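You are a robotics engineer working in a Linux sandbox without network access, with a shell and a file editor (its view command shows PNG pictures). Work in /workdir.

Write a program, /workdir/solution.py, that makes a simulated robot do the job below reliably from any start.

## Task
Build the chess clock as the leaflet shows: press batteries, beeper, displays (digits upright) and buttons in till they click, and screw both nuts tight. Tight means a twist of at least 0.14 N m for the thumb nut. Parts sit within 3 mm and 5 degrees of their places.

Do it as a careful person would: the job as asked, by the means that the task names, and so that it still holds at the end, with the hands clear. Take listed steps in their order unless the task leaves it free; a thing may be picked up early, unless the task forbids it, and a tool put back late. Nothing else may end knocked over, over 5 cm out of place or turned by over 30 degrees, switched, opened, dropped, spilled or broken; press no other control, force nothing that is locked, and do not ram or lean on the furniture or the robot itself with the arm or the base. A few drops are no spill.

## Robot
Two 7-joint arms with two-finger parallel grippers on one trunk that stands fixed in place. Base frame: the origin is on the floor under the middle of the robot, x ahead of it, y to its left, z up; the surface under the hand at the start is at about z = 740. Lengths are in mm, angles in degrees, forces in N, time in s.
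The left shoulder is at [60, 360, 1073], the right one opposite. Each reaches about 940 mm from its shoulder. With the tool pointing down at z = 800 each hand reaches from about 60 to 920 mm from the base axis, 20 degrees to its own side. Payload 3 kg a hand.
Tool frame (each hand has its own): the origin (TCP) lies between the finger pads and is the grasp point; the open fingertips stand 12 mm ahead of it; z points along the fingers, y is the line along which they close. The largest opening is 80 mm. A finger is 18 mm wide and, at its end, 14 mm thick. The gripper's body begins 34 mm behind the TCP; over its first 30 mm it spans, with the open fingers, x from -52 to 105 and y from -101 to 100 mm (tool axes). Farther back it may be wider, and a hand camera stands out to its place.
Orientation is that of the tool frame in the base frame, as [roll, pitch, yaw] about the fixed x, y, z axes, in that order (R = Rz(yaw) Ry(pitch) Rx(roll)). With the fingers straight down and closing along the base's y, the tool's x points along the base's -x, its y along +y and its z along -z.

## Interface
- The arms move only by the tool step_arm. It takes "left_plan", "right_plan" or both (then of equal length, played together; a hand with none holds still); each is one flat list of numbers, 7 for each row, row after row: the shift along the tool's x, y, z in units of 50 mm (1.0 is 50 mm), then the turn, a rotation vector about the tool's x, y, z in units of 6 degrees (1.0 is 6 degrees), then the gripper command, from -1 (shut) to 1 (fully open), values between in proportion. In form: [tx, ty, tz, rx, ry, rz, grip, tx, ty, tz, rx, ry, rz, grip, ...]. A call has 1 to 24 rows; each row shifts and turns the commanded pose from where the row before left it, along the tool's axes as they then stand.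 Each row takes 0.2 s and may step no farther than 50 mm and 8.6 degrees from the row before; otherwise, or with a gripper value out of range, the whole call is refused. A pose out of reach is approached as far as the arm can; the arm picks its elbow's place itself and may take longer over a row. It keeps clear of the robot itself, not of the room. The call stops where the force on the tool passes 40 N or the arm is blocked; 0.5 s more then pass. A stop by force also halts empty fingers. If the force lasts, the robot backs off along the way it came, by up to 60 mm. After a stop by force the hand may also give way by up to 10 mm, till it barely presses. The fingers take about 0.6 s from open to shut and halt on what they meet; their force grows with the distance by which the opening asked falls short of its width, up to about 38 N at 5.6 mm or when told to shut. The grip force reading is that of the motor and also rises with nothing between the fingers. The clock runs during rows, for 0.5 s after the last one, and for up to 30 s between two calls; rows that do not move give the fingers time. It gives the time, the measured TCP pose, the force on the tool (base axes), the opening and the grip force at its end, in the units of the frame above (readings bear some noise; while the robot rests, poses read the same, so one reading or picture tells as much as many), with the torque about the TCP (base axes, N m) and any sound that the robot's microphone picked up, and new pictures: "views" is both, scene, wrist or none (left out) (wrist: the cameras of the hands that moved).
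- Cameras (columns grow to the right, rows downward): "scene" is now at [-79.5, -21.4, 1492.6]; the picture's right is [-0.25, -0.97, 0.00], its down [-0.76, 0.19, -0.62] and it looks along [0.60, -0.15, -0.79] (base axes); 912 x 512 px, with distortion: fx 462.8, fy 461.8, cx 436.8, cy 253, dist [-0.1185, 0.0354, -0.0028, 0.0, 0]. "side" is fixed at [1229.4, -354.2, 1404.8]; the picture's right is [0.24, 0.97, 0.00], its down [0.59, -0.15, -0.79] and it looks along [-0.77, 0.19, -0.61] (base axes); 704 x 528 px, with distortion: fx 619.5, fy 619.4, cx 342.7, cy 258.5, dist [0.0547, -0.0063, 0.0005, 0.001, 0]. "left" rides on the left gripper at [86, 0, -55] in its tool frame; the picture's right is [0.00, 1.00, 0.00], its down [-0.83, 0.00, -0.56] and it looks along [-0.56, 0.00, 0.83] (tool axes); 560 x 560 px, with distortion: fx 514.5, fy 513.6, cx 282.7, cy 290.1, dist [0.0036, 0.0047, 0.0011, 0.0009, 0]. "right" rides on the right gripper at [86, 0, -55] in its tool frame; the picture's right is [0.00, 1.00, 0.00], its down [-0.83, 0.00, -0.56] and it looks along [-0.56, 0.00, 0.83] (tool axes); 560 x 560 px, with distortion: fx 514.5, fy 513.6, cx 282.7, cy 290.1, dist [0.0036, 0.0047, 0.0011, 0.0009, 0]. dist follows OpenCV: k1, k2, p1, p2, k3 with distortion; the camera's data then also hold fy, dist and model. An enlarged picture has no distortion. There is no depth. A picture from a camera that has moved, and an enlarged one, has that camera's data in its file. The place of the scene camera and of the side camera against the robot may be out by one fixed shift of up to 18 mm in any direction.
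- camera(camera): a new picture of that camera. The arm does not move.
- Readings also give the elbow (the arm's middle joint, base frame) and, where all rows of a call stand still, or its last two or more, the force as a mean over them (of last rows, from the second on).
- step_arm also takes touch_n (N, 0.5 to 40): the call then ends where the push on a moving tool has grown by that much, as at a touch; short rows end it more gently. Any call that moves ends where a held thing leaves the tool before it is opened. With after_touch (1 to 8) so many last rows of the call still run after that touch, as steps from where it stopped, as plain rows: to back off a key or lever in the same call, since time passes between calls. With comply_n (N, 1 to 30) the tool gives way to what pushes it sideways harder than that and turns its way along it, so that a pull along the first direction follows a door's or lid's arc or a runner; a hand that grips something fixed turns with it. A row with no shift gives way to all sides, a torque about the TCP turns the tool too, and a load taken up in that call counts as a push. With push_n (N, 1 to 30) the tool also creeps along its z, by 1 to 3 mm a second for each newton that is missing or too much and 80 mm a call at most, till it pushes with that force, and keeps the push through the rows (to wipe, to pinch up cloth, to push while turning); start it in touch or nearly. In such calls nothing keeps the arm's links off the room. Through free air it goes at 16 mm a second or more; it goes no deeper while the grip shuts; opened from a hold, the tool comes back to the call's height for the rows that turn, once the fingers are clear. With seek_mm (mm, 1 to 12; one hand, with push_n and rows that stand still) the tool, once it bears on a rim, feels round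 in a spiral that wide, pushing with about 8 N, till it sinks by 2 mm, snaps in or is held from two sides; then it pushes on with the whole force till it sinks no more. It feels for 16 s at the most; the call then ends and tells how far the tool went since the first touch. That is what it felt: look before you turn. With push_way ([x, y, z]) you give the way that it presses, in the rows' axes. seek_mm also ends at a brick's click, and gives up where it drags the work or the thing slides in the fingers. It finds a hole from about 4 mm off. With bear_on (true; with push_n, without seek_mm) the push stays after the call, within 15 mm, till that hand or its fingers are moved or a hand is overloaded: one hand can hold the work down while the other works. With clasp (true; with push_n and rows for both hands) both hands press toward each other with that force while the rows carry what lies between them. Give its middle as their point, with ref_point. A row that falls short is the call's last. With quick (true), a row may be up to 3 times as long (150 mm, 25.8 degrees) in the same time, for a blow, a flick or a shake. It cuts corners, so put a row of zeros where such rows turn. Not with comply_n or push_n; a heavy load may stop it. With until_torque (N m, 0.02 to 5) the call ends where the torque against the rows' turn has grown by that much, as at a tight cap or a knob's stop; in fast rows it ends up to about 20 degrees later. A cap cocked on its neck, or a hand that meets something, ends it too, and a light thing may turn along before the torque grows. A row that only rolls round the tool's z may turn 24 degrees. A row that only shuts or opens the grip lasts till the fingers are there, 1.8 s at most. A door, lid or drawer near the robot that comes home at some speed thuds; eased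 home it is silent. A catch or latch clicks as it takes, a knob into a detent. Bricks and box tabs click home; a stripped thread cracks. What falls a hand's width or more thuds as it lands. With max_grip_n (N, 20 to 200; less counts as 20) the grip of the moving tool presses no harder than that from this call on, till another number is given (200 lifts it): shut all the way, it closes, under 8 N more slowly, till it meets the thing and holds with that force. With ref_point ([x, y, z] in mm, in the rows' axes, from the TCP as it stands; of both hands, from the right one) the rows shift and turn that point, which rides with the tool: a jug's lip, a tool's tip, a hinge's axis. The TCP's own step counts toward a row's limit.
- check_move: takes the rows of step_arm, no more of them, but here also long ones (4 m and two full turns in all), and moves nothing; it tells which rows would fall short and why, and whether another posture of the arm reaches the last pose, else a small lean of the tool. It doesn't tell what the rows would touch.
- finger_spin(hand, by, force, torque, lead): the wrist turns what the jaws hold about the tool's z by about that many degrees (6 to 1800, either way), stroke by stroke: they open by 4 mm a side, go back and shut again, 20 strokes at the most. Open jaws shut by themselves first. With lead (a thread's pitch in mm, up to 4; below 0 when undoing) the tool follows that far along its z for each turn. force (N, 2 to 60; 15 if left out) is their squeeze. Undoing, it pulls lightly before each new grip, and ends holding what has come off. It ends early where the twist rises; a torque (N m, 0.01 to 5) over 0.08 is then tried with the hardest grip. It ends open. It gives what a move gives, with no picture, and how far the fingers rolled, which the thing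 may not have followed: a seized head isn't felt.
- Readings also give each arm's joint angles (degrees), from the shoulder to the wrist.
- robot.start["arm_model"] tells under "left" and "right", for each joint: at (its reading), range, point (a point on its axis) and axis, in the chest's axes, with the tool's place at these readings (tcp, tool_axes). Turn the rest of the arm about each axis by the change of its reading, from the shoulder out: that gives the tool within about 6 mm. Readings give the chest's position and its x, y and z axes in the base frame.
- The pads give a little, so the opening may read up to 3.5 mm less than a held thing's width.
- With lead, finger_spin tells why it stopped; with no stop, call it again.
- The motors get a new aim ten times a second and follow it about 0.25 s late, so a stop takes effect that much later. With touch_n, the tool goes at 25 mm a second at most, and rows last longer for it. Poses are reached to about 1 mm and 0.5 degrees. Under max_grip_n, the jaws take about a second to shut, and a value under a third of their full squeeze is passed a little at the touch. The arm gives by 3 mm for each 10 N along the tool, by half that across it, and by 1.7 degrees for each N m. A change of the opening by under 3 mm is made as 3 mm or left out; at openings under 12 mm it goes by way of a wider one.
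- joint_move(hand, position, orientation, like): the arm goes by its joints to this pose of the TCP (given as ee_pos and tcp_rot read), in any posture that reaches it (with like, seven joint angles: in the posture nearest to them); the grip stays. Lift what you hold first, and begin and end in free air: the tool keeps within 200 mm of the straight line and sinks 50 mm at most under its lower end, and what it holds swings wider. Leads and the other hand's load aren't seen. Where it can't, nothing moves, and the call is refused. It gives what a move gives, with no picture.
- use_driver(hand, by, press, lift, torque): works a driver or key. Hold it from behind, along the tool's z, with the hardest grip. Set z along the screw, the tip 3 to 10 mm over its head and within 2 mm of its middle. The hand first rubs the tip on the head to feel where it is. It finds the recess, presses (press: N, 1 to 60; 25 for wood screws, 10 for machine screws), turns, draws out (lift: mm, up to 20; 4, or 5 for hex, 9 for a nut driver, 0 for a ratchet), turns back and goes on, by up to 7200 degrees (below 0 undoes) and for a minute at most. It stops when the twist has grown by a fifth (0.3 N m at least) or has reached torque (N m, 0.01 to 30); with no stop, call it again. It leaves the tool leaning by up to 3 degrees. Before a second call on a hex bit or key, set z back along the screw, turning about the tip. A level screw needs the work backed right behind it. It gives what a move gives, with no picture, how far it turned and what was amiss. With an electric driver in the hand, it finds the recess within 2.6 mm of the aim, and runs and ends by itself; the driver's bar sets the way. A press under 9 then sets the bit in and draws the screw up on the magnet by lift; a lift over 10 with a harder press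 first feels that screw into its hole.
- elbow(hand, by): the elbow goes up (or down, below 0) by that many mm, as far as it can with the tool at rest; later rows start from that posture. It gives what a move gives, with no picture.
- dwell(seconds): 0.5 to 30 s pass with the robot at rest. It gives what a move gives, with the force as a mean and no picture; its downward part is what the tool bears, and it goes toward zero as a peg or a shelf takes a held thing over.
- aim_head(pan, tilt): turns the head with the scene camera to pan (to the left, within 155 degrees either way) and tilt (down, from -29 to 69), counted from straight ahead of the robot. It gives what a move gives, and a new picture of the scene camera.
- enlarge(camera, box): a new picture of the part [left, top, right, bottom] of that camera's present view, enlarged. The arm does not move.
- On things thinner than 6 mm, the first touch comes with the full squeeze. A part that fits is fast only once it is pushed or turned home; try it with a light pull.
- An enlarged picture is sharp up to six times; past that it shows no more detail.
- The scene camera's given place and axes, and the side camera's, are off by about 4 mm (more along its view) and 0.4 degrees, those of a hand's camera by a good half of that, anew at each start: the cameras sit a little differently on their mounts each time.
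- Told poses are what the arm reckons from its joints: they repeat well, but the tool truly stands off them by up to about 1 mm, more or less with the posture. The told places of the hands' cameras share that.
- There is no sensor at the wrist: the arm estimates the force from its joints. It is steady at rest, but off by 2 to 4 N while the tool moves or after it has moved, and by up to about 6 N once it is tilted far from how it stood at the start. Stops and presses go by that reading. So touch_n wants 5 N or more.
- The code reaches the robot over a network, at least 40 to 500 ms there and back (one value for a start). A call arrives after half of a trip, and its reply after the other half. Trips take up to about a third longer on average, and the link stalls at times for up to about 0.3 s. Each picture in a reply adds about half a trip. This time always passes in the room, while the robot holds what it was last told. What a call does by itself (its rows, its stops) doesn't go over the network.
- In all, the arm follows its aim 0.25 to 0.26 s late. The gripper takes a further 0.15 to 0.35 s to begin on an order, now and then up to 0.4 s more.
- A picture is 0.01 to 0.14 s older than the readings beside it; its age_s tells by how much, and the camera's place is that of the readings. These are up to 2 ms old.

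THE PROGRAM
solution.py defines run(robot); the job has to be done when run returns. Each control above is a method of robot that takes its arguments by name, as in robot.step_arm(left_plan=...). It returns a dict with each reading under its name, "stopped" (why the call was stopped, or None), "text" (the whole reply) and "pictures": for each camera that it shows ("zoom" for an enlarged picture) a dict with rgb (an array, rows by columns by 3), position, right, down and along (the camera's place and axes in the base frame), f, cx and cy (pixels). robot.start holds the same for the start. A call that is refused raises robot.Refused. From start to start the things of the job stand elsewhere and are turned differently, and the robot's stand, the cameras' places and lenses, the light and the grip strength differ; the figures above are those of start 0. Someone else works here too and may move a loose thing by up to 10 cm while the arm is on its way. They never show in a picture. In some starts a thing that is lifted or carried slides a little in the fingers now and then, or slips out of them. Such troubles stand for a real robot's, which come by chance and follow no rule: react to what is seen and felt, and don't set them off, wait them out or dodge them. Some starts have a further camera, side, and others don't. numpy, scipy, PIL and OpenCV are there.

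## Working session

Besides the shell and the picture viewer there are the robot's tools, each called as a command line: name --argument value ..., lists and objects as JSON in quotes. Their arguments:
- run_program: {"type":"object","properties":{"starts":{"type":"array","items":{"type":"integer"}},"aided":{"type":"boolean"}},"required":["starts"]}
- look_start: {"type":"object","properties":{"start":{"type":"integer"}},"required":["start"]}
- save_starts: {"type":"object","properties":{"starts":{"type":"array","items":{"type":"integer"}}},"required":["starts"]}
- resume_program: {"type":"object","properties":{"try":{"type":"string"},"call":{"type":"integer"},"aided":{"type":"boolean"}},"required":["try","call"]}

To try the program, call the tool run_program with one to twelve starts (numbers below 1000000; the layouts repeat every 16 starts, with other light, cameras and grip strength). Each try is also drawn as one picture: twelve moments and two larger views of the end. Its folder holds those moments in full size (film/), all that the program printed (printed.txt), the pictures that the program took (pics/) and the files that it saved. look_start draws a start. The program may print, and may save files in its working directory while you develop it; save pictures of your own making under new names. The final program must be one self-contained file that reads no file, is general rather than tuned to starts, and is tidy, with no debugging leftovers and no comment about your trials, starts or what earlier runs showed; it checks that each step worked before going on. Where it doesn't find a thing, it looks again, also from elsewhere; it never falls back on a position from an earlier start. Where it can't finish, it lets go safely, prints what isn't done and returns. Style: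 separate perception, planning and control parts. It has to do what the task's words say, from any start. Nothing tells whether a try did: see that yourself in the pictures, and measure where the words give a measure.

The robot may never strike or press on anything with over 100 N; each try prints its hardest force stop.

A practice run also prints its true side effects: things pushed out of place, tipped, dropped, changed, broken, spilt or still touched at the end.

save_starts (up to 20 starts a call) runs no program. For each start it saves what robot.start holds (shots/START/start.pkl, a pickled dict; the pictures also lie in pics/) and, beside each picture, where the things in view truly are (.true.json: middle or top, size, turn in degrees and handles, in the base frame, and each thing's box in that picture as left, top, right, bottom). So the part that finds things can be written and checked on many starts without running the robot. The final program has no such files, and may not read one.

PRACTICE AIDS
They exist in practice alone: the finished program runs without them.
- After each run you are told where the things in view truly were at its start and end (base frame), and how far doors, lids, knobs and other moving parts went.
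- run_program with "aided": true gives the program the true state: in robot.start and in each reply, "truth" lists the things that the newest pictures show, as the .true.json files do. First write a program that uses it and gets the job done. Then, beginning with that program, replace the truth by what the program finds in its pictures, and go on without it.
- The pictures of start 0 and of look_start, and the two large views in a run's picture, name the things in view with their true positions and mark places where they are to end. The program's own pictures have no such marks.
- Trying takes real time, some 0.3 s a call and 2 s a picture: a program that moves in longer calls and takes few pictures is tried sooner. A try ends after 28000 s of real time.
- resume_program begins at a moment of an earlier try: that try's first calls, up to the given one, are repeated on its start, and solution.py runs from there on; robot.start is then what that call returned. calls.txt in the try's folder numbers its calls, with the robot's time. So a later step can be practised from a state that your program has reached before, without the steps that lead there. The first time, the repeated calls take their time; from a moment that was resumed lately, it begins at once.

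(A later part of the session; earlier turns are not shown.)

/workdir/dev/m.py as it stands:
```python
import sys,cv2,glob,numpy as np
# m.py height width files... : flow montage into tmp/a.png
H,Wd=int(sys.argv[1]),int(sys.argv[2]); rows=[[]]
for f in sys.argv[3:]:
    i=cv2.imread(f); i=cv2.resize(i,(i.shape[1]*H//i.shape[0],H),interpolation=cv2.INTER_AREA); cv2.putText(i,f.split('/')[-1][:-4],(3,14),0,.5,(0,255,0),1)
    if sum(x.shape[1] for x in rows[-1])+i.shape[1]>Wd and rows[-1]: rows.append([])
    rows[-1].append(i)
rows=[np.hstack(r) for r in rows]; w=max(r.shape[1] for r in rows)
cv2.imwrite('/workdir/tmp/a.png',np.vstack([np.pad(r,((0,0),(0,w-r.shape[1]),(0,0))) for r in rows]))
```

run_program --starts '[2000,2001,2002,2003,2004,2005,2006,2007,2008,2009,2010,2011]'

```text
start 2000: the program ran to its end; ended at 2162 s after 1070 calls; force stops 0; side effects: none; picture: runs/052_start2000/film.png
truly, at the start (base frame, mm): clock case middle [690.0, -85.0, 764.0], turned 90.0 degrees; circuit board middle [441.0, 133.0, 755.0], turned 103.0 degrees; rocker bar middle [522.0, -280.0, 760.0], turned -90.0 degrees; clock cover middle [676.0, -288.0, 754.0], turned -74.0 degrees; white plunger middle [454.0, -529.0, 758.0], turned -108.0 degrees; black plunger middle [568.0, -211.0, 758.0], turned 171.0 degrees; battery middle [553.0, -32.0, 747.0], turned 137.0 degrees; battery middle [554.0, -147.0, 747.0], turned -3.0 degrees; beeper middle [495.0, -6.0, 747.0], turned 149.0 degrees; clock display middle [470.0, 251.0, 757.0], turned 166.0 degrees; clock display middle [586.0, 266.0, 758.0], turned 41.0 degrees; push button middle [511.0, -112.0, 746.0], turned -17.0 degrees; push button middle [397.0, -384.0, 746.0], turned -87.0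 degrees; push button middle [443.0, -345.0, 754.0], turned -89.0 degrees; push button middle [613.0, -414.0, 746.0], turned 67.0 degrees; thumb nut middle [419.0, -121.0, 747.0], turned 83.0 degrees
truly, at the end (base frame, mm): clock case middle [693.0, -86.0, 764.0], turned 86.0 degrees; circuit board middle [707.0, -88.0, 770.0], turned 87.0 degrees; rocker bar middle [660.0, -84.0, 770.0], turned -94.0 degrees; clock cover middle [693.0, -87.0, 780.0], turned 86.0 degrees; white plunger middle [657.0, -134.0, 793.0], turned -53.0 degrees; black plunger middle [663.0, -35.0, 794.0], turned -179.0 degrees; battery middle [704.0, -127.0, 755.0], turned 86.0 degrees; battery middle [709.0, -47.0, 755.0], turned 86.0 degrees; beeper middle [707.0, -87.0, 753.0], turned 144.0 degrees; clock display middle [693.0, -129.0, 773.0], turned 87.0 degrees; clock display middle [698.0, -45.0, 773.0], turned 87.0 degrees; push button middle [723.0, -128.0, 777.0], turned -4.0 degrees; push button middle [728.0, -50.0, 777.0], turned 162.0 degrees; push button middle [725.0, -102.0, 777.0], turned 81.0 degrees; push button middle [726.0, -76.0, 777.0], turned -64.0 degrees; thumb nut middle [729.0, -15.0, 788.0], turned -66.0 degrees
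Setback: joint_move was refused: it found no way there; nothing moved.
Setback: joint_move was refused: it found no way there; nothing moved.
Setback: joint_move was refused: it found no way there; nothing moved.
Setback: joint_move was refused: it found no way there; nothing moved.
Setback: the left arm fell short of its aim.
Setback: joint_move was refused: it found no way there; nothing moved.
Setback: the left arm fell short of its aim.
Setback: joint_move was refused: it found no way there; nothing moved.
Setback: the right arm was stopped: stopped in row 3 (right hand): the held thing left the tool; the commanded pose is now the measured one.
Setback: joint_move was refused: it found no way there; nothing moved.
Setback: the right arm was stopped: stopped in row 15 (right hand): the held thing left the tool; the commanded pose is now the measured one.
The chess clock is built.

start 2001: the program ran to its end; ended at 1788 s after 828 calls; force stops 0; side effects: none; picture: runs/052_start2001/film.png
truly, at the start (base frame, mm): clock case middle [532.0, -36.0, 764.0], turned -176.0 degrees; circuit board middle [637.0, 248.0, 764.0], turned -94.0 degrees; rocker bar middle [522.0, -230.0, 760.0], turned -90.0 degrees; clock cover middle [725.0, -368.0, 754.0], turned -12.0 degrees; white plunger middle [598.0, -189.0, 758.0], turned -109.0 degrees; black plunger middle [429.0, -455.0, 758.0], turned -79.0 degrees; battery middle [601.0, 67.0, 747.0], turned 17.0 degrees; battery middle [406.0, -5.0, 747.0], turned 121.0 degrees; beeper middle [574.0, 185.0, 755.0], turned -108.0 degrees; clock display middle [531.0, 265.0, 760.0], turned -55.0 degrees; clock display middle [667.0, -79.0, 747.0], turned -112.0 degrees; push button middle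 [532.0, -459.0, 746.0], turned -120.0 degrees; push button middle [526.0, 64.0, 746.0], turned -156.0 degrees; push button middle [485.0, -456.0, 746.0], turned 55.0 degrees; push button middle [408.0, -505.0, 746.0], turned 171.0 degrees; thumb nut middle [604.0, -484.0, 747.0], turned -163.0 degrees
truly, at the end (base frame, mm): clock case middle [530.0, -40.0, 764.0], turned -175.0 degrees; circuit board middle [529.0, -25.0, 770.0], turned -175.0 degrees; rocker bar middle [533.0, -73.0, 770.0], turned -175.0 degrees; clock cover middle [531.0, -39.0, 780.0], turned -175.0 degrees; white plunger middle [584.0, -68.0, 794.0], turned -89.0 degrees; black plunger middle [484.0, -78.0, 793.0], turned -28.0 degrees; battery middle [489.0, -29.0, 755.0], turned 5.0 degrees; battery middle [569.0, -22.0, 755.0], turned 5.0 degrees; beeper middle [529.0, -26.0, 753.0], turned 92.0 degrees; clock display middle [572.0, -34.0, 773.0], turned -175.0 degrees; clock display middle [488.0, -41.0, 773.0], turned -175.0 degrees; push button middle [566.0, -4.0, 777.0], turned -86.0 degrees; push button middle [488.0, -11.0, 777.0], turned 53.0 degrees; push button middle [540.0, -6.0, 777.0], turned 145.0 degrees; push button middle [514.0, -9.0, 777.0], turned -158.0 degrees; thumb nut middle [600.0, -2.0, 788.0], turned -166.0 degrees
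The chess clock is built.

start 2002: the program ran to its end; ended at 2705 s after 1279 calls; force stops 0; side effects: none; picture: runs/052_start2002/film.png
truly, at the start (base frame, mm): clock case middle [790.0, -53.0, 764.0], turned -90.0 degrees; circuit board middle [846.0, 225.0, 753.0], turned -174.0 degrees; rocker bar middle [672.0, -280.0, 760.0], turned -90.0 degrees; clock cover middle [838.0, -382.0, 754.0], turned 37.0 degrees; white plunger middle [604.0, -532.0, 758.0], turned -100.0 degrees; black plunger middle [836.0, -245.0, 758.0], turned -58.0 degrees; battery middle [677.0, 29.0, 747.0], turned -177.0 degrees; battery middle [562.0, 32.0, 747.0], turned 160.0 degrees; beeper middle [697.0, -18.0, 747.0], turned -23.0 degrees; clock display middle [583.0, -85.0, 747.0], turned 78.0 degrees; clock display middle [694.0, -152.0, 747.0], turned 40.0 degrees; push button middle [532.0, -428.0, 746.0], turned 120.0 degrees; push button middle [616.0, -161.0, 746.0], turned -18.0 degrees; push button middle [627.0, -238.0, 754.0], turned -147.0 degrees; push button middle [754.0, -220.0, 746.0], turned 133.0 degrees; thumb nut middle [645.0, -36.0, 747.0], turned 122.0 degrees
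truly, at the end (base frame, mm): clock case middle [601.0, -27.0, 764.0], turned -91.0 degrees; circuit board middle [588.0, -27.0, 770.0], turned -91.0 degrees; rocker bar middle [636.0, -27.0, 770.0], turned -91.0 degrees; clock cover middle [601.0, -27.0, 780.0], turned -91.0 degrees; white plunger middle [637.0, 22.0, 794.0], turned -38.0 degrees; black plunger middle [634.0, -78.0, 793.0], turned -18.0 degrees; battery middle [587.0, -67.0, 755.0], turned -91.0 degrees; battery middle [588.0, 13.0, 755.0], turned -91.0 degrees; beeper middle [587.0, -27.0, 753.0], turned -70.0 degrees; clock display middle [599.0, -69.0, 773.0], turned -91.0 degrees; clock display middle [601.0, 15.0, 773.0], turned -91.0 degrees; push button middle [570.0, -66.0, 777.0], turned 173.0 degrees; push button middle [570.0, -14.0, 777.0], turned -135.0 degrees; push button middle [570.0, -40.0, 777.0], turned -47.0 degrees; push button middle [571.0, 12.0, 777.0], turned -5.0 degrees; thumb nut middle [571.0, 47.0, 788.0], turned -34.0 degrees
Setback: the left arm was stopped: stopped in row 3 (left hand): the held thing left the tool; the commanded pose is now the measured one.
Setback: the left arm was stopped: stopped in row 12 (left hand): the held thing left the tool; the commanded pose is now the measured one.
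Setback: the nut is not where it was.
Setback: the right arm was stopped: stopped in row 6 (right hand): the held thing left the tool; the commanded pose is now the measured one.
Setback: the left arm was stopped: stopped in row 3 (left hand): the held thing left the tool; the commanded pose is now the measured one.
Setback: the left arm was stopped: stopped in row 4 (left hand): the held thing left the tool; the commanded pose is now the measured one.
Setback: the right arm was stopped: stopped in row 20 (right hand): the held thing left the tool; the commanded pose is now the measured one.
The chess clock is built.

start 2003: the program ran to its end; ended at 1848 s after 891 calls; force stops 0; side effects: none; picture: runs/052_start2003/film.png
truly, at the start (base frame, mm): clock case middle [746.0, -32.0, 764.0], turned -89.0 degrees; circuit board middle [648.0, 426.0, 756.0], turned -82.0 degrees; rocker bar middle [622.0, -180.0, 760.0], turned -90.0 degrees; clock cover middle [752.0, -234.0, 754.0], turned 108.0 degrees; white plunger middle [476.0, -236.0, 758.0], turned 15.0 degrees; black plunger middle [648.0, -370.0, 766.0], turned -95.0 degrees; battery middle [563.0, 125.0, 747.0], turned -77.0 degrees; battery middle [667.0, 108.0, 747.0], turned -19.0 degrees; beeper middle [506.0, -59.0, 747.0], turned -112.0 degrees; clock display middle [509.0, 386.0, 755.0], turned -18.0 degrees; clock display middle [729.0, 222.0, 752.0], turned 147.0 degrees; push button middle [728.0, 112.0, 746.0], turned 170.0 degrees; push button middle [588.0, 20.0, 746.0], turned -117.0 degrees; push button middle [484.0, 74.0, 746.0], turned 125.0 degrees; push button middle [835.0, -86.0, 746.0], turned -35.0 degrees; thumb nut middle [586.0, -22.0, 747.0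], turned 154.0 degrees
truly, at the end (base frame, mm): clock case middle [627.0, -21.0, 764.0], turned -180.0 degrees; circuit board middle [627.0, -7.0, 770.0], turned -180.0 degrees; rocker bar middle [627.0, -55.0, 770.0], turned -180.0 degrees; clock cover middle [627.0, -21.0, 780.0], turned -180.0 degrees; white plunger middle [677.0, -55.0, 794.0], turned 30.0 degrees; black plunger middle [576.0, -55.0, 793.0], turned -50.0 degrees; battery middle [667.0, -7.0, 755.0], turned 0.0 degrees; battery middle [587.0, -7.0, 755.0], turned 0.0 degrees; beeper middle [627.0, -7.0, 753.0], turned -157.0 degrees; clock display middle [669.0, -19.0, 773.0], turned -180.0 degrees; clock display middle [585.0, -19.0, 773.0], turned -180.0 degrees; push button middle [614.0, 11.0, 777.0], turned 49.0 degrees; push button middle [640.0, 11.0, 777.0], turned 146.0 degrees; push button middle [666.0, 11.0, 777.0], turned -87.0 degrees; push button middle [588.0, 11.0, 777.0], turned -45.0 degrees; thumb nut middle [554.0, 11.0, 788.0], turned -23.0 degrees
Setback: there is no room to look at the display.
Setback: joint_move was refused: it found no way there; nothing moved.
The chess clock is built.

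start 2004: the program ran to its end; ended at 2017 s after 913 calls; force stops 0; side effects: none; picture: runs/052_start2004/film.png
truly, at the start (base frame, mm): clock case middle [610.0, -30.0, 764.0], turned -90.0 degrees; circuit board middle [599.0, 169.0, 763.0], turned -168.0 degrees; rocker bar middle [572.0, -230.0, 760.0], turned -90.0 degrees; clock cover middle [790.0, -337.0, 754.0], turned -30.0 degrees; white plunger middle [481.0, -50.0, 758.0], turned 117.0 degrees; black plunger middle [426.0, -258.0, 758.0], turned -174.0 degrees; battery middle [499.0, 58.0, 747.0], turned -48.0 degrees; battery middle [760.0, 169.0, 747.0], turned 135.0 degrees; beeper middle [516.0, -90.0, 747.0], turned 152.0 degrees; clock display middle [433.0, 202.0, 747.0], turned 110.0 degrees; clock display middle [698.0, 4.0, 747.0], turned 77.0 degrees; push button middle [760.0, -60.0, 746.0], turned -87.0 degrees; push button middle [541.0, -288.0, 754.0], turned -166.0 degrees; push button middle [548.0, -136.0, 746.0], turned -2.0 degrees; push button middle [690.0, -477.0, 746.0], turned -175.0 degrees; thumb nut middle [449.0, -437.0, 747.0], turned 173.0 degrees
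truly, at the end (base frame, mm): clock case middle [605.0, -28.0, 764.0], turned -86.0 degrees; circuit board middle [590.0, -28.0, 770.0], turned -86.0 degrees; rocker bar middle [638.0, -25.0, 770.0], turned -86.0 degrees; clock cover middle [605.0, -28.0, 780.0], turned -86.0 degrees; white plunger middle [636.0, 24.0, 794.0], turned 121.0 degrees; black plunger middle [643.0, -76.0, 793.0], turned -156.0 degrees; battery middle [593.0, -68.0, 755.0], turned -86.0 degrees; battery middle [588.0, 11.0, 755.0], turned 94.0 degrees; beeper middle [591.0, -28.0, 753.0], turned 110.0 degrees; clock display middle [599.0, 14.0, 773.0], turned -86.0 degrees; clock display middle [605.0, -69.0, 773.0], turned -86.0 degrees; push button middle [573.0, -42.0, 777.0], turned -25.0 degrees; push button middle [571.0, -17.0, 777.0], turned -132.0 degrees; push button middle [575.0, -68.0, 777.0], turned -148.0 degrees; push button middle [570.0, 9.0, 777.0], turned 2.0 degrees; thumb nut middle [577.0, -102.0, 788.0], turned -178.0 degrees
Setback: the battery is not where it was.
The chess clock is built.

start 2005: the program ran to its end; ended at 1556 s after 809 calls; force stops 0; side effects: none; picture: runs/052_start2005/film.png
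truly, at the start (base frame, mm): clock case middle [587.0, -93.0, 764.0], turned -87.0 degrees; circuit board middle [750.0, 259.0, 759.0], turned 14.0 degrees; rocker bar middle [572.0, -280.0, 760.0], turned -90.0 degrees; clock cover middle [726.0, -316.0, 754.0], turned -77.0 degrees; white plunger middle [601.0, -447.0, 766.0], turned -140.0 degrees; black plunger middle [651.0, -442.0, 758.0], turned 37.0 degrees; battery middle [465.0, 281.0, 747.0], turned 39.0 degrees; battery middle [554.0, 40.0, 747.0], turned 11.0 degrees; beeper middle [500.0, -156.0, 747.0], turned 67.0 degrees; clock display middle [510.0, 114.0, 751.0], turned -50.0 degrees; clock display middle [608.0, 121.0, 755.0], turned -19.0 degrees; push button middle [630.0, -331.0, 746.0], turned -166.0 degrees; push button middle [713.0, -53.0, 746.0], turned 108.0 degrees; push button middle [690.0, -147.0, 746.0], turned 5.0 degrees; push button middle [560.0, -534.0, 746.0], turned 48.0 degrees; thumb nut middle [444.0, -299.0, 747.0], turned 174.0 degrees
truly, at the end (base frame, mm): clock case middle [585.0, -101.0, 764.0], turned -87.0 degrees; circuit board middle [572.0, -102.0, 770.0], turned -87.0 degrees; rocker bar middle [620.0, -99.0, 770.0], turned -87.0 degrees; clock cover middle [585.0, -101.0, 780.0], turned -87.0 degrees; white plunger middle [617.0, -50.0, 794.0], turned -92.0 degrees; black plunger middle [622.0, -150.0, 793.0], turned 115.0 degrees; battery middle [569.0, -62.0, 755.0], turned 93.0 degrees; battery middle [573.0, -141.0, 755.0], turned 93.0 degrees; beeper middle [571.0, -101.0, 753.0], turned 130.0 degrees; clock display middle [586.0, -143.0, 773.0], turned -87.0 degrees; clock display middle [581.0, -59.0, 773.0], turned -87.0 degrees; push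 button middle [555.0, -142.0, 777.0], turned -87.0 degrees; push button middle [554.0, -116.0, 777.0], turned -37.0 degrees; push button middle [552.0, -64.0, 777.0], turned 3.0 degrees; push button middle [553.0, -90.0, 777.0], turned -134.0 degrees; thumb nut middle [556.0, -175.0, 788.0], turned -158.0 degrees
Setback: the rocker bar cannot be put in as it is held.
The chess clock is built.

start 2006: the program ran to its end; ended at 1766 s after 930 calls; force stops 0; side effects: none; picture: runs/052_start2006/film.png
truly, at the start (base frame, mm): clock case middle [518.0, -144.0, 764.0], turned -76.0 degrees; circuit board middle [703.0, -156.0, 747.0], turned 83.0 degrees; rocker bar middle [539.0, -336.0, 760.0], turned -90.0 degrees; clock cover middle [649.0, -347.0, 754.0], turned -89.0 degrees; white plunger middle [478.0, -450.0, 766.0], turned -143.0 degrees; black plunger middle [500.0, -619.0, 758.0], turned 124.0 degrees; battery middle [665.0, -16.0, 747.0], turned 89.0 degrees; battery middle [402.0, -111.0, 747.0], turned -24.0 degrees; beeper middle [475.0, 115.0, 755.0], turned -39.0 degrees; clock display middle [407.0, -36.0, 747.0], turned 72.0 degrees; clock display middle [650.0, 179.0, 755.0], turned 35.0 degrees; push button middle [740.0, -338.0, 746.0], turned 143.0 degrees; push button middle [625.0, -167.0, 746.0], turned 57.0 degrees; push button middle [415.0, -189.0, 746.0], turned 172.0 degrees; push button middle [639.0, -492.0, 746.0], turned 179.0 degrees; thumb nut middle [501.0, -350.0, 755.0], turned 68.0 degrees
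truly, at the end (base frame, mm): clock case middle [514.0, -145.0, 764.0], turned -77.0 degrees; circuit board middle [501.0, -148.0, 770.0], turned -77.0 degrees; rocker bar middle [547.0, -137.0, 770.0], turned -77.0 degrees; clock cover middle [515.0, -145.0, 780.0], turned -77.0 degrees; white plunger middle [537.0, -88.0, 794.0], turned -85.0 degrees; black plunger middle [560.0, -187.0, 793.0], turned 166.0 degrees; battery middle [492.0, -109.0, 755.0], turned 103.0 degrees; battery middle [510.0, -187.0, 755.0], turned -77.0 degrees; beeper middle [501.0, -148.0, 753.0], turned 3.0 degrees; clock display middle [522.0, -187.0, 773.0], turned -77.0 degrees; clock display middle [504.0, -105.0, 773.0], turned -77.0 degrees; push button middle [492.0, -190.0, 777.0], turned 34.0 degrees; push button middle [475.0, -114.0, 777.0], turned -169.0 degrees; push button middle [481.0, -140.0, 777.0], turned -122.0 degrees; push button middle [486.0, -165.0, 777.0], turned -32.0 degrees; thumb nut middle [467.0, -80.0, 788.0], turned 111.0 degrees
Setback: the right arm was stopped: stopped in row 4 (right hand): the held thing left the tool; the commanded pose is now the measured one.
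Setback: the right arm was stopped: stopped in row 3 (right hand): the held thing left the tool; the commanded pose is now the measured one.
Setback: the right arm was stopped: stopped in row 15 (right hand): the held thing left the tool; the commanded pose is now the measured one.
The chess clock is built.

start 2007: the program ran to its end; ended at 2008 s after 942 calls; force stops 0; side effects: none; picture: runs/052_start2007/film.png
truly, at the start (base frame, mm): clock case middle [725.0, 7.0, 764.0], turned -90.0 degrees; circuit board middle [738.0, 197.0, 763.0], turned -67.0 degrees; rocker bar middle [672.0, -180.0, 760.0], turned -90.0 degrees; clock cover middle [877.0, -284.0, 754.0], turned -22.0 degrees; white plunger middle [813.0, -111.0, 758.0], turned 172.0 degrees; black plunger middle [857.0, -135.0, 758.0], turned 147.0 degrees; battery middle [586.0, 403.0, 747.0], turned -18.0 degrees; battery middle [594.0, 241.0, 755.0], turned 49.0 degrees; beeper middle [630.0, -11.0, 747.0], turned -134.0 degrees; clock display middle [839.0, 238.0, 747.0], turned -75.0 degrees; clock display middle [534.0, 194.0, 747.0], turned -105.0 degrees; push button middle [825.0, -49.0, 746.0], turned 12.0 degrees; push button middle [616.0, -62.0, 746.0], turned -1.0 degrees; push button middle [574.0, 5.0, 746.0], turned -136.0 degrees; push button middle [622.0, 31.0, 746.0], turned 13.0 degrees; thumb nut middle [628.0, -312.0, 755.0], turned -54.0 degrees
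truly, at the end (base frame, mm): clock case middle [685.0, 2.0, 764.0], turned -92.0 degrees; circuit board middle [670.0, 3.0, 770.0], turned -92.0 degrees; rocker bar middle [719.0, 1.0, 770.0], turned -92.0 degrees; clock cover middle [684.0, 1.0, 780.0], turned -92.0 degrees; white plunger middle [721.0, 50.0, 794.0], turned -145.0 degrees; black plunger middle [717.0, -50.0, 793.0], turned 144.0 degrees; battery middle [672.0, 43.0, 755.0], turned -92.0 degrees; battery middle [669.0, -37.0, 755.0], turned 88.0 degrees; beeper middle [671.0, 3.0, 753.0], turned -1.0 degrees; clock display middle [681.0, -40.0, 773.0], turned -92.0 degrees; clock display middle [684.0, 44.0, 773.0], turned -92.0 degrees; push button middle [651.0, -36.0, 777.0], turned -91.0 degrees; push button middle [654.0, 42.0, 777.0], turned -3.0 degrees; push button middle [652.0, -10.0, 777.0], turned -166.0 degrees; push button middle [653.0, 16.0, 777.0], turned -124.0 degrees; thumb nut middle [650.0, -69.0, 788.0], turned -60.0 degrees
Setback: the fingers closed to 0.0 mm on the button.
Setback: the left arm was stopped: stopped in row 6 (left hand): the held thing left the tool; the commanded pose is now the measured one.
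The chess clock is built.

start 2008: the program ran to its end; ended at 2321 s after 1146 calls; force stops 0; side effects: none; picture: runs/052_start2008/film.png
truly, at the start (base frame, mm): clock case middle [801.0, 42.0, 764.0], turned -89.0 degrees; circuit board middle [609.0, 403.0, 757.0], turned 166.0 degrees; rocker bar middle [682.0, -83.0, 760.0], turned -91.0 degrees; clock cover middle [818.0, -204.0, 754.0], turned -110.0 degrees; white plunger middle [628.0, -159.0, 766.0], turned 104.0 degrees; black plunger middle [658.0, 151.0, 758.0], turned -2.0 degrees; battery middle [869.0, 219.0, 747.0], turned -107.0 degrees; battery middle [524.0, 189.0, 747.0], turned 102.0 degrees; beeper middle [711.0, 118.0, 747.0], turned -83.0 degrees; clock display middle [577.0, 43.0, 747.0], turned 19.0 degrees; clock display middle [588.0, 237.0, 754.0], turned -131.0 degrees; push button middle [650.0, -18.0, 754.0], turned -142.0 degrees; push button middle [677.0, 45.0, 746.0], turned -42.0 degrees; push button middle [683.0, -356.0, 746.0], turned -103.0 degrees; push button middle [653.0, -266.0, 754.0], turned 164.0 degrees; thumb nut middle [623.0, -317.0, 747.0], turned 123.0 degrees
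truly, at the end (base frame, mm): clock case middle [579.0, 84.0, 764.0], turned -89.0 degrees; circuit board middle [565.0, 84.0, 770.0], turned -89.0 degrees; rocker bar middle [614.0, 85.0, 770.0], turned -89.0 degrees; clock cover middle [579.0, 84.0, 780.0], turned -89.0 degrees; white plunger middle [613.0, 135.0, 794.0], turned 135.0 degrees; black plunger middle [615.0, 34.0, 793.0], turned 136.0 degrees; battery middle [566.0, 44.0, 755.0], turned -89.0 degrees; battery middle [565.0, 124.0, 755.0], turned 91.0 degrees; beeper middle [565.0, 84.0, 753.0], turned -112.0 degrees; clock display middle [578.0, 42.0, 773.0], turned -89.0 degrees; clock display middle [576.0, 126.0, 773.0], turned -89.0 degrees; push button middle [547.0, 97.0, 777.0], turned -121.0 degrees; push button middle [547.0, 71.0, 777.0], turned 138.0 degrees; push button middle [546.0, 123.0, 777.0], turned 0.0 degrees; push button middle [548.0, 45.0, 777.0], turned -147.0 degrees; thumb nut middle [549.0, 11.0, 788.0], turned 122.0 degrees
Setback: the clock is not where it was.
Setback: the clock is not where it was.
Setback: the right arm was stopped: stopped in row 3 (right hand): the held thing left the tool; the commanded pose is now the measured one.
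Setback: the right arm was stopped: stopped in row 1 (right hand): the held thing left the tool; the commanded pose is now the measured one.
Setback: the clock is not where it was.
Setback: the left arm was stopped: stopped in row 1 (left hand): the held thing left the tool; the commanded pose is now the measured one.
The chess clock is built.

start 2009: the program ran to its end; ended at 2061 s after 1021 calls; force stops 0; side effects: none; picture: runs/052_start2009/film.png
truly, at the start (base frame, mm): clock case middle [646.0, -56.0, 764.0], turned 89.0 degrees; circuit board middle [749.0, 128.0, 759.0], turned -23.0 degrees; rocker bar middle [642.0, -261.0, 760.0], turned -90.0 degrees; clock cover middle [750.0, -310.0, 754.0], turned -90.0 degrees; white plunger middle [569.0, -382.0, 766.0], turned -79.0 degrees; black plunger middle [615.0, -516.0, 758.0], turned 81.0 degrees; battery middle [496.0, 169.0, 747.0], turned 101.0 degrees; battery middle [755.0, -137.0, 747.0], turned 99.0 degrees; beeper middle [501.0, -44.0, 747.0], turned -109.0 degrees; clock display middle [519.0, 284.0, 747.0], turned -88.0 degrees; clock display middle [589.0, 141.0, 755.0], turned -18.0 degrees; push button middle [899.0, -318.0, 746.0], turned -73.0 degrees; push button middle [668.0, -510.0, 746.0], turned 61.0 degrees; push button middle [842.0, -156.0, 746.0], turned -16.0 degrees; push button middle [711.0, -184.0, 746.0], turned 79.0 degrees; thumb nut middle [516.0, -452.0, 750.0], turned 103.0 degrees
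truly, at the end (base frame, mm): clock case middle [647.0, -57.0, 764.0], turned 87.0 degrees; circuit board middle [662.0, -57.0, 770.0], turned 87.0 degrees; rocker bar middle [614.0, -55.0, 770.0], turned -93.0 degrees; clock cover middle [647.0, -57.0, 780.0], turned 87.0 degrees; white plunger middle [611.0, -104.0, 794.0], turned -52.0 degrees; black plunger middle [617.0, -4.0, 793.0], turned 138.0 degrees; battery middle [659.0, -97.0, 755.0], turned 87.0 degrees; battery middle [663.0, -18.0, 756.0], turned 87.0 degrees; beeper middle [661.0, -57.0, 753.0], turned -105.0 degrees; clock display middle [652.0, -15.0, 773.0], turned 87.0 degrees; clock display middle [647.0, -99.0, 773.0], turned 87.0 degrees; push button middle [682.0, -20.0, 777.0], turned -58.0 degrees; push button middle [680.0, -46.0, 777.0], turned -39.0 degrees; push button middle [677.0, -97.0, 777.0], turned 0.0 degrees; push button middle [679.0, -71.0, 777.0], turned 42.0 degrees; thumb nut middle [683.0, 14.0, 788.0], turned 34.0 degrees
Setback: the right arm was stopped: stopped (right hand): the held thing left the tool; the commanded pose is now the measured one.
Setback: the right arm was stopped: stopped in row 3 (right hand): the held thing left the tool; the commanded pose is now the measured one.
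The chess clock is built.

start 2010: the program ran to its end; ended at 1754 s after 827 calls; force stops 0; side effects: none; picture: runs/052_start2010/film.png
truly, at the start (base frame, mm): clock case middle [660.0, -30.0, 764.0], turned -90.0 degrees; circuit board middle [789.0, 167.0, 752.0], turned 78.0 degrees; rocker bar middle [609.0, -219.0, 760.0], turned -91.0 degrees; clock cover middle [802.0, -305.0, 754.0], turned -106.0 degrees; white plunger middle [569.0, -235.0, 766.0], turned -15.0 degrees; black plunger middle [618.0, -482.0, 758.0], turned -115.0 degrees; battery middle [613.0, 137.0, 754.0], turned -96.0 degrees; battery middle [654.0, 142.0, 755.0], turned 76.0 degrees; beeper middle [756.0, 344.0, 755.0], turned 22.0 degrees; clock display middle [509.0, 187.0, 747.0], turned -106.0 degrees; clock display middle [761.0, -64.0, 747.0], turned 167.0 degrees; push button middle [573.0, 96.0, 746.0], turned -101.0 degrees; push button middle [628.0, -324.0, 754.0], turned 89.0 degrees; push button middle [737.0, -168.0, 746.0], turned -58.0 degrees; push button middle [699.0, -150.0, 746.0], turned 120.0 degrees; thumb nut middle [561.0, -97.0, 747.0], turned -134.0 degrees
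truly, at the end (base frame, mm): clock case middle [654.0, -32.0, 764.0], turned -92.0 degrees; circuit board middle [639.0, -31.0, 770.0], turned -92.0 degrees; rocker bar middle [688.0, -32.0, 770.0], turned -92.0 degrees; clock cover middle [653.0, -31.0, 780.0], turned -92.0 degrees; white plunger middle [689.0, 18.0, 793.0], turned -2.0 degrees; black plunger middle [686.0, -82.0, 794.0], turned -72.0 degrees; battery middle [639.0, -71.0, 755.0], turned -92.0 degrees; battery middle [641.0, 9.0, 755.0], turned 88.0 degrees; beeper middle [640.0, -31.0, 753.0], turned -25.0 degrees; clock display middle [653.0, 10.0, 773.0], turned -92.0 degrees; clock display middle [650.0, -74.0, 773.0], turned -92.0 degrees; push button middle [623.0, 8.0, 777.0], turned -3.0 degrees; push button middle [620.0, -70.0, 777.0], turned 111.0 degrees; push button middle [621.0, -44.0, 777.0], turned -48.0 degrees; push button middle [622.0, -18.0, 777.0], turned 45.0 degrees; thumb nut middle [620.0, -104.0, 788.0], turned -150.0 degrees
The chess clock is built.

start 2011: the program ran to its end; ended at 1714 s after 913 calls; force stops 0; side effects: none; picture: runs/052_start2011/film.png
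truly, at the start (base frame, mm): clock case middle [553.0, -17.0, 764.0], turned 177.0 degrees; circuit board middle [728.0, 108.0, 747.0], turned -110.0 degrees; rocker bar middle [572.0, -180.0, 760.0], turned -90.0 degrees; clock cover middle [705.0, -201.0, 754.0], turned -95.0 degrees; white plunger middle [651.0, -331.0, 758.0], turned 138.0 degrees; black plunger middle [802.0, -254.0, 758.0], turned 166.0 degrees; battery middle [617.0, 401.0, 755.0], turned -25.0 degrees; battery middle [528.0, 307.0, 755.0], turned -14.0 degrees; beeper middle [597.0, 102.0, 747.0], turned -93.0 degrees; clock display middle [753.0, 279.0, 751.0], turned 139.0 degrees; clock display middle [519.0, 171.0, 752.0], turned -124.0 degrees; push button middle [529.0, 104.0, 746.0], turned -177.0 degrees; push button middle [440.0, -223.0, 746.0], turned 153.0 degrees; push button middle [533.0, -438.0, 746.0], turned 171.0 degrees; push button middle [436.0, -160.0, 746.0], turned -89.0 degrees; thumb nut middle [622.0, -334.0, 750.0], turned -91.0 degrees
truly, at the end (base frame, mm): clock case middle [547.0, -14.0, 764.0], turned 174.0 degrees; circuit board middle [549.0, 0.0, 770.0], turned 174.0 degrees; rocker bar middle [543.0, -48.0, 770.0], turned 175.0 degrees; clock cover middle [547.0, -14.0, 780.0], turned 174.0 degrees; white plunger middle [593.0, -52.0, 793.0], turned 178.0 degrees; black plunger middle [494.0, -43.0, 794.0], turned -170.0 degrees; battery middle [508.0, 3.0, 755.0], turned -5.0 degrees; battery middle [588.0, -4.0, 755.0], turned -5.0 degrees; beeper middle [548.0, 0.0, 753.0], turned -22.0 degrees; clock display middle [589.0, -16.0, 773.0], turned 174.0 degrees; clock display middle [506.0, -8.0, 773.0], turned 174.0 degrees; push button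 middle [563.0, 16.0, 777.0], turned 131.0 degrees; push button middle [512.0, 21.0, 777.0], turned 143.0 degrees; push button middle [589.0, 14.0, 777.0], turned -98.0 degrees; push button middle [538.0, 19.0, 777.0], turned 53.0 degrees; thumb nut middle [477.0, 25.0, 788.0], turned 8.0 degrees
The chess clock is built.
```

```bash
cd /workdir; ls runs/052_start2000 runs/052_start2000/film | head -30; head -3 runs/052_start2000/calls.txt | cut -c1-200; grep -n -i "joint_move" runs/052_start2000/calls.txt | cut -c1-260 | head -40; cat src/50_kin.py
```

```text
runs/052_start2000:
calls.txt
film
film.png
pics
printed.txt
solution.py

runs/052_start2000/film:
00_0s.png
01_67s.png
02_143s.png
03_225s.png
04_343s.png
05_520s.png
06_822s.png
07_962s.png
08_1183s.png
09_1429s.png
10_1783s.png
11_2162s.png
1 3.9 s step_arm
2 5.7 s step_arm
3 8.0 s step_arm
204:204 372.2 s joint_move
217:217 397.9 s joint_move
268:268 517.5 s joint_move
285:285 549.6 s joint_move
319:319 604.1 s joint_move
389:389 718.4 s joint_move
463:463 848.7 s joint_move
539:539 981.5 s joint_move
566:566 1036.3 s joint_move
619:619 1122.7 s joint_move
646:646 1178.7 s joint_move
694:694 1271.8 s joint_move
# ======================================================================================
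# Planning: reach, clearance and the choice of grasps
# ======================================================================================


WRIST = np.array([0.0, 0.0, -207.0])        # in the tool frame


def wrist_bottom(tool):
    """How low the wrist's joints may hang with the tool at that pose."""
    return tool(WRIST)[2] - 145 * np.sin(np.radians(tool.tilt))


class Kinematics:
    """One arm's joints, from the robot's own description of them."""

    EASY = np.array([0.0, 25.0, 0.0, 110.0, 0.0, 50.0, -45.0])
    STIFFNESS = np.array([0.25, 0.2, 1.0, 0.2, 0.3, 0.2, 0.1])

    def __init__(self, model, chest):
        self.rest = np.array(model["at"], float)
        self.limits = np.array(model["range"], float)
        self.points = chest(model["point"])
        self.axes = unit(model["axis"]) @ chest.R.T
        self.tool = chest @ Pose(model["tcp"], unit(model["tool_axes"]).T)
        self.shoulder = self.points[0]
        self.efforts = {}

    def chain(self, joints):
        """Points on the joint axes, the axes and the tool's pose."""
        moved, points, axes = Pose(), [], []
        for point, axis, rot in zip(self.points, self.axes,
                                    turn(self.axes * (joints - self.rest)[:, None])):
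            points.append(moved(point))
            axes.append(moved.R @ axis)
            moved = moved @ Pose(point - rot @ point, rot)
        return np.array(points), np.array(axes), moved @ self.tool

    def strain(self, joints):
        """How awkward a posture is: far from the easy one, near a limit, or stretched out."""
        room = np.minimum(joints - self.limits[:, 0], self.limits[:, 1] - joints)
        return float(np.linalg.norm(self.STIFFNESS * (joints - self.EASY))
                     + 2 * np.maximum(25 - room, 0).sum() + 2 * max(60 - joints[3], 0))

    def settle(self, target, seed, bias=None, margin=7.0):
        """Joints that reach target, found from seed and drawn towards bias; None if it fails."""
        low, high = self.limits[:, 0] + margin, self.limits[:, 1] - margin
        low[3] = max(low[3], 36.0)
        bias = self.EASY if bias is None else bias
        joints = np.clip(seed, low, high)
        for _ in range(40):
            points, axes, tool = self.chain(joints)
            miss = target.offset_from(tool) * [1, 1, 1, 4, 4, 4]
            slopes = np.vstack([np.radians(np.cross(axes, tool.p - points)).T, 4 * axes.T])
            pull = (0.05 * self.STIFFNESS) ** 2
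            change, free = np.zeros(7), np.ones(7, bool)
            for _ in range(3):
                part = slopes[:, free]
                change[:] = 0
                change[free] = np.linalg.solve(
                    part.T @ part + np.diag(pull[free] + 0.002 + 1e-3 * np.linalg.norm(miss)),
                    part.T @ miss + (pull * (bias - joints))[free])
                stuck = ((joints <= low) & (change < 0)) | ((joints >= high) & (change > 0))
                if not stuck.any():
                    break
                free &= ~stuck
            change *= min(1.0, 30 / max(np.abs(change).max(), 1e-9))
            joints = np.clip(joints + change, low, high)
            if np.abs(change).max() < 0.3:
                break
        miss = target.offset_from(self.chain(joints)[2])
        return joints if np.linalg.norm(miss[:3]) < 1.5 and np.linalg.norm(miss[3:]) < 1 else None

    def posture(self, target):
        """The least awkward joints for a tool pose, or None where it is out of reach."""
        wrist = target(WRIST)
        if np.linalg.norm(wrist - self.shoulder) > 810:
            return None
        seed = self.EASY.copy()
        seed[0] = heading(wrist - self.shoulder) * self.axes[0, 2]
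        _, axes, tool = self.chain(seed)
        tipped = shortest_turn(tool.R[:, 2], target.R[:, 2])
        roll = turn_of(target.R @ (tipped @ tool.R).T) @ (tipped @ axes[6])
        found = []
        for last in seed[6] + roll + np.array([-360.0, 0.0, 360.0]):
            if self.limits[6, 0] - 50 < last < self.limits[6, 1] + 50:
                found.append(self.settle(target, np.r_[seed[:6], last]))
        return min((joints for joints in found if joints is not None), key=self.strain, default=None)

    def effort(self, target):
        """The cost of reaching a tool pose; endless where it is out of reach."""
        key = tuple(np.round(np.r_[target.p / 4, target.R[:, 1:].ravel() * 20]).astype(int))
        if key not in self.efforts:
            joints = self.posture(target)
            self.efforts[key] = np.inf if joints is None else self.strain(joints) / 10
        return self.efforts[key]
```

View /workdir/runs/052_start2000/film.png

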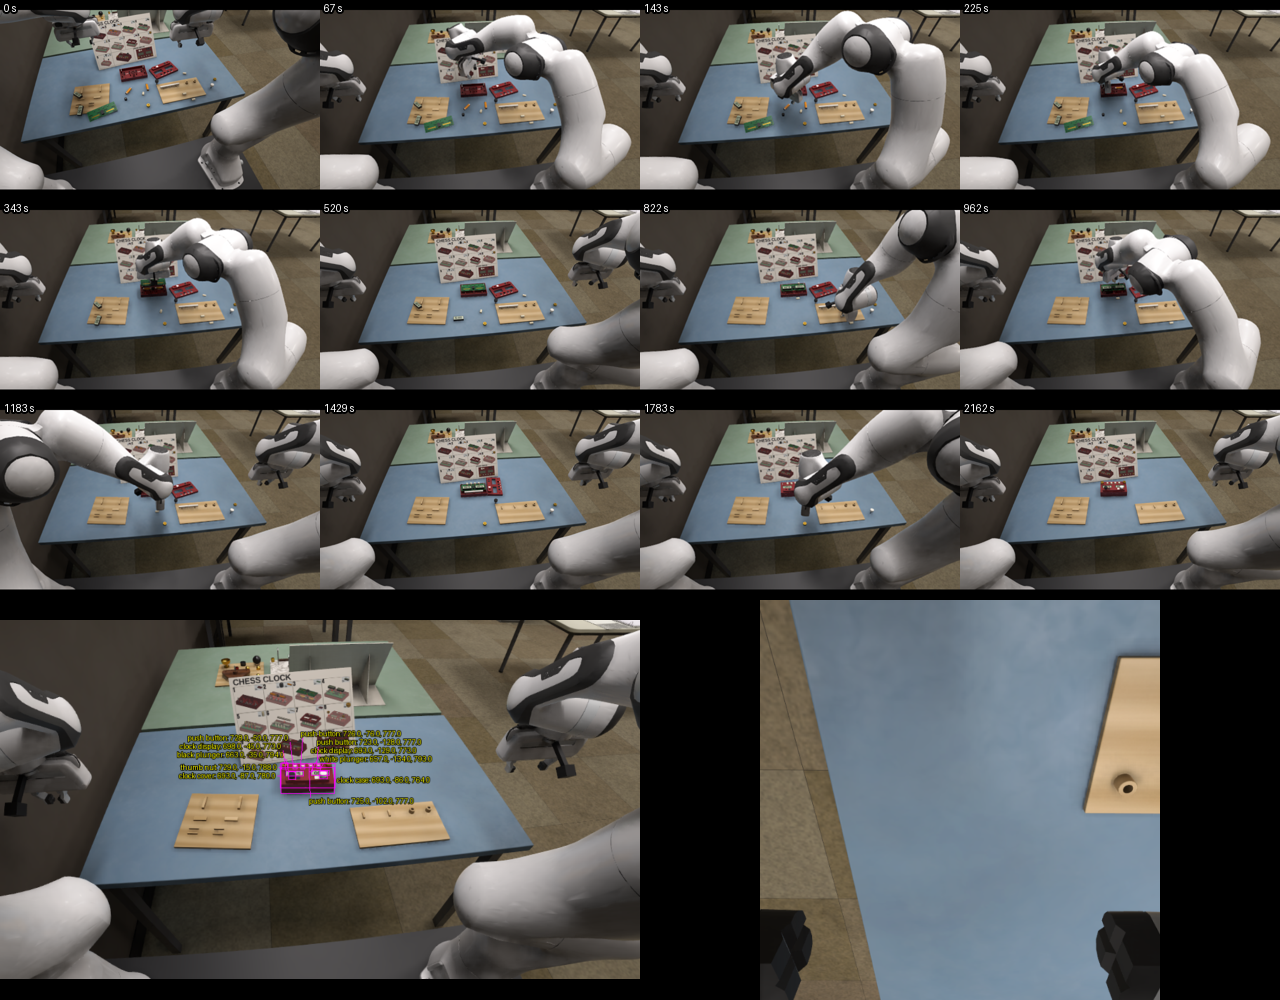

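```bash
cd /workdir; grep -h " SB " runs/04[7-9]_*/notes.txt runs/05[01]*/notes.txt | sed 's/^\[[0-9]*\] *SB //; s/stopped in row.*left the tool.*/slip/; s/[0-9.]* mm/N mm/' | cut -c1-70 | sort | uniq -c | sort -rn | head -40; grep -B2 -A3 "SB joint_move" runs/04[7-9]_*/notes.txt runs/05[01]*/notes.txt | cut -c6-190 | head -70
```

```text
    109 the right arm was stopped: forced drop: the held thing left the tool
     76 the left arm was stopped: forced drop: the held thing left the tool
     45 there is no room for the fingers round the button
     25 there is no room for the fingers round the battery
     24 there is no room for the fingers round the rocker bar
     22 there is no room to put the button down
     22 there is no room to put the board down
     21 there is no room to put the beeper down
     21 no battery is to be seen
     19 no nut is to be seen
     18 the display is out of reach
     14 the right arm was stopped: slip
     13 the button is not where it was
     11 the right nut does not come down
     11 the left arm was stopped: slip
     11 no button is to be seen
     10 no beeper is to be seen
      7 the right arm fell short of its aim
      5 the display is not where it was
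      4 the rocker bar is not where it was
      4 the rocker bar cannot be put in as it is held
      4 the left arm fell short of its aim
      4 the clock is not where it was
      4 the beeper is not where it was
      3 the battery is not where it was
      2 the left nut does not get tight
      2 the left arm was stopped: the grip shut on nothing
      2 the fingers closed to N mm on the button
      2 the fingers closed to N mm on the battery
      2 the button has slid in the fingers
      2 the board does not go in
      1 there is no room to look at the battery
      1 there is no room for the fingers round the beeper
      1 the white plunger is not where it was
      1 the rocker bar does not sit in its place
      1 the right nut does not go in
      1 the right nut does not get tight
      1 the right display does not go in
      1 the right battery does not go in
      1 the right battery does not click
050_start132/notes.txt-[896]  handover
050_start132/notes.txt-[898]  swing [-11.9, 58.6, 56.6, 101.4, -11.5, 18.6, -61.1] [32.3, 37.8, 5.3, 96.4, 65.6, 35.3, -106.6]
050_start132/notes.txt:[898]  SB joint_move was refused: it found no way there; nothing moved
050_start132/notes.txt-Setback: joint_move was refused: it found no way there; nothing moved.
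050_start132/notes.txt-[904]  held button [0.2, 0.2, -0.1, -0.0, 0.0, 0.0] sup0.78 
050_start132/notes.txt-[908]  DOWN button right at [510.   60.  746.5], turned -90.0, tilted 90.0
```

```bash
cd /workdir; sed -n 196,330p runs/052_start2000/calls.txt | awk '{printf "%s:%s ", $1,$4}' | sed 's/step_arm/s/g; s/enlarge/e/g'; echo; grep -n -E "dwell" runs/052_start2000/calls.txt | tr '\n' ';'; echo; grep -n -E "dwell" runs/052_start2008/calls.txt | tr '\n' ';'; ls runs/052_start2008/pics | head -5; ls runs/052_start2008/pics | wc -l
```

```text
196:s 197:s 198:s 199:e 200:s 201:e 202:s 203:s 204:joint_move 205:s 206:s 207:s 208:s 209:e 210:s 211:e 212:s 213:e 214:s 215:s 216:s 217:joint_move 218:s 219:e 220:s 221:s 222:s 223:s 224:s 225:s 226:s 227:s 228:s 229:dwell 230:s 231:s 232:dwell 233:s 234:s 235:s 236:dwell 237:s 238:s 239:s 240:dwell 241:s 242:s 243:s 244:dwell 245:s 246:s 247:s 248:dwell 249:s 250:s 251:s 252:dwell 253:s 254:s 255:s 256:dwell 257:s 258:s 259:s 260:e 261:s 262:s 263:s 264:s 265:s 266:s 267:s 268:joint_move 269:s 270:aim_head 271:e 272:e 273:e 274:e 275:e 276:e 277:e 278:e 279:e 280:e 281:e 282:e 283:s 284:s 285:joint_move 286:s 287:e 288:s 289:e 290:s 291:e 292:s 293:s 294:e 295:s 296:s 297:s 298:s 299:s 300:s 301:s 302:s 303:s 304:e 305:e 306:s 307:e 308:camera 309:s 310:s 311:s 312:s 313:s 314:s 315:s 316:s 317:s 318:s 319:joint_move 320:s 321:s 322:s 323:e 324:s 325:e 326:s 327:e 328:s 329:s 330:e 
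229:229 416.6 s dwell;232:232 426.6 s dwell;236:236 436.3 s dwell;240:240 446.5 s dwell;244:244 456.3 s dwell;248:248 466.6 s dwell;252:252 476.1 s dwell;256:256 485.8 s dwell;424:424 774.4 s dwell;460:460 840.5 s dwell;789:789 1421.9 s dwell;
723:723 1128.7 s dwell;728:728 1133.2 s dwell;762:762 1190.9 s dwell;789:789 1234.4 s dwell;820:820 1287.1 s dwell;1099:1099 2253.3 s dwell;000_left.json
000_left.png
000_right.json
000_right.png
000_scene.json
576
```

```bash
cd /workdir; R=runs/052_start2008; sed -n 705,830p $R/calls.txt | awk '{printf "%s:%s ", $1,$4}' | sed 's/step_arm/s/g; s/enlarge/e/g'; echo; ls $R/pics | grep png | awk -F_ '{print $1}' | sed -n '1,400p' | tail -3; ls $R/pics | grep png | head -12; cat $R/pics/$(ls $R/pics | grep json | tail -1) | head -c 600
```

```text
705:e 706:s 707:e 708:s 709:e 710:s 711:s 712:e 713:s 714:s 715:s 716:s 717:s 718:s 719:s 720:s 721:camera 722:e 723:dwell 724:s 725:s 726:camera 727:e 728:dwell 729:s 730:s 731:s 732:camera 733:s 734:s 735:s 736:s 737:s 738:s 739:aim_head 740:e 741:e 742:e 743:e 744:e 745:e 746:s 747:s 748:camera 749:s 750:e 751:s 752:e 753:s 754:s 755:camera 756:s 757:s 758:s 759:s 760:s 761:s 762:dwell 763:s 764:s 765:aim_head 766:e 767:e 768:e 769:e 770:e 771:e 772:s 773:s 774:camera 775:s 776:e 777:s 778:e 779:s 780:s 781:camera 782:s 783:s 784:s 785:s 786:s 787:s 788:s 789:dwell 790:s 791:s 792:aim_head 793:e 794:e 795:e 796:e 797:e 798:e 799:s 800:s 801:camera 802:s 803:e 804:s 805:e 806:s 807:s 808:camera 809:s 810:s 811:s 812:s 813:s 814:s 815:s 816:s 817:s 818:camera 819:e 820:dwell 821:s 822:s 823:camera 824:e 825:s 826:camera 827:camera 828:s 829:s 830:s 
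985
987
990
000_left.png
000_right.png
000_scene.png
000_side.png
006_scene.png
007_zoom.png
008_zoom.png
009_zoom.png
010_zoom.png
011_zoom.png
012_zoom.png
016_left.png
{"position": [562.5, -376.9, 878.7], "right": [-0.7069, 0.7073, 0.0011], "down": [0.5864, 0.5851, 0.5601], "along": [0.3955, 0.3966, -0.8284], "f": 1904.5, "cx": 273.5, "cy": 315.6, "age_s": 0.044}
```

```bash
cd /workdir; R=runs/052_start2008/pics; python dev/m.py 400 1600 $R/712_*.png $R/721_*.png $R/722_*.png $R/726_*.png $R/727_*.png $R/818_*.png $R/819_*.png $R/823_*.png $R/824_*.png $R/826_*.png $R/827_*.png $R/739_*.png
```

```text
[ WARN:0@0.015] global loadsave.cpp:275 findDecoder imread_('runs/052_start2008/pics/712_*.png'): can't open/read file: check file path/integrity
Traceback (most recent call last):
  File "/workdir/dev/m.py", line 5, in <module>
    i=cv2.imread(f); i=cv2.resize(i,(i.shape[1]*H//i.shape[0],H),interpolation=cv2.INTER_AREA); cv2.putText(i,f.split('/')[-1][:-4],(3,14),0,.5,(0,255,0),1)
                                     ^^^^^^^
AttributeError: 'NoneType' object has no attribute 'shape'
```

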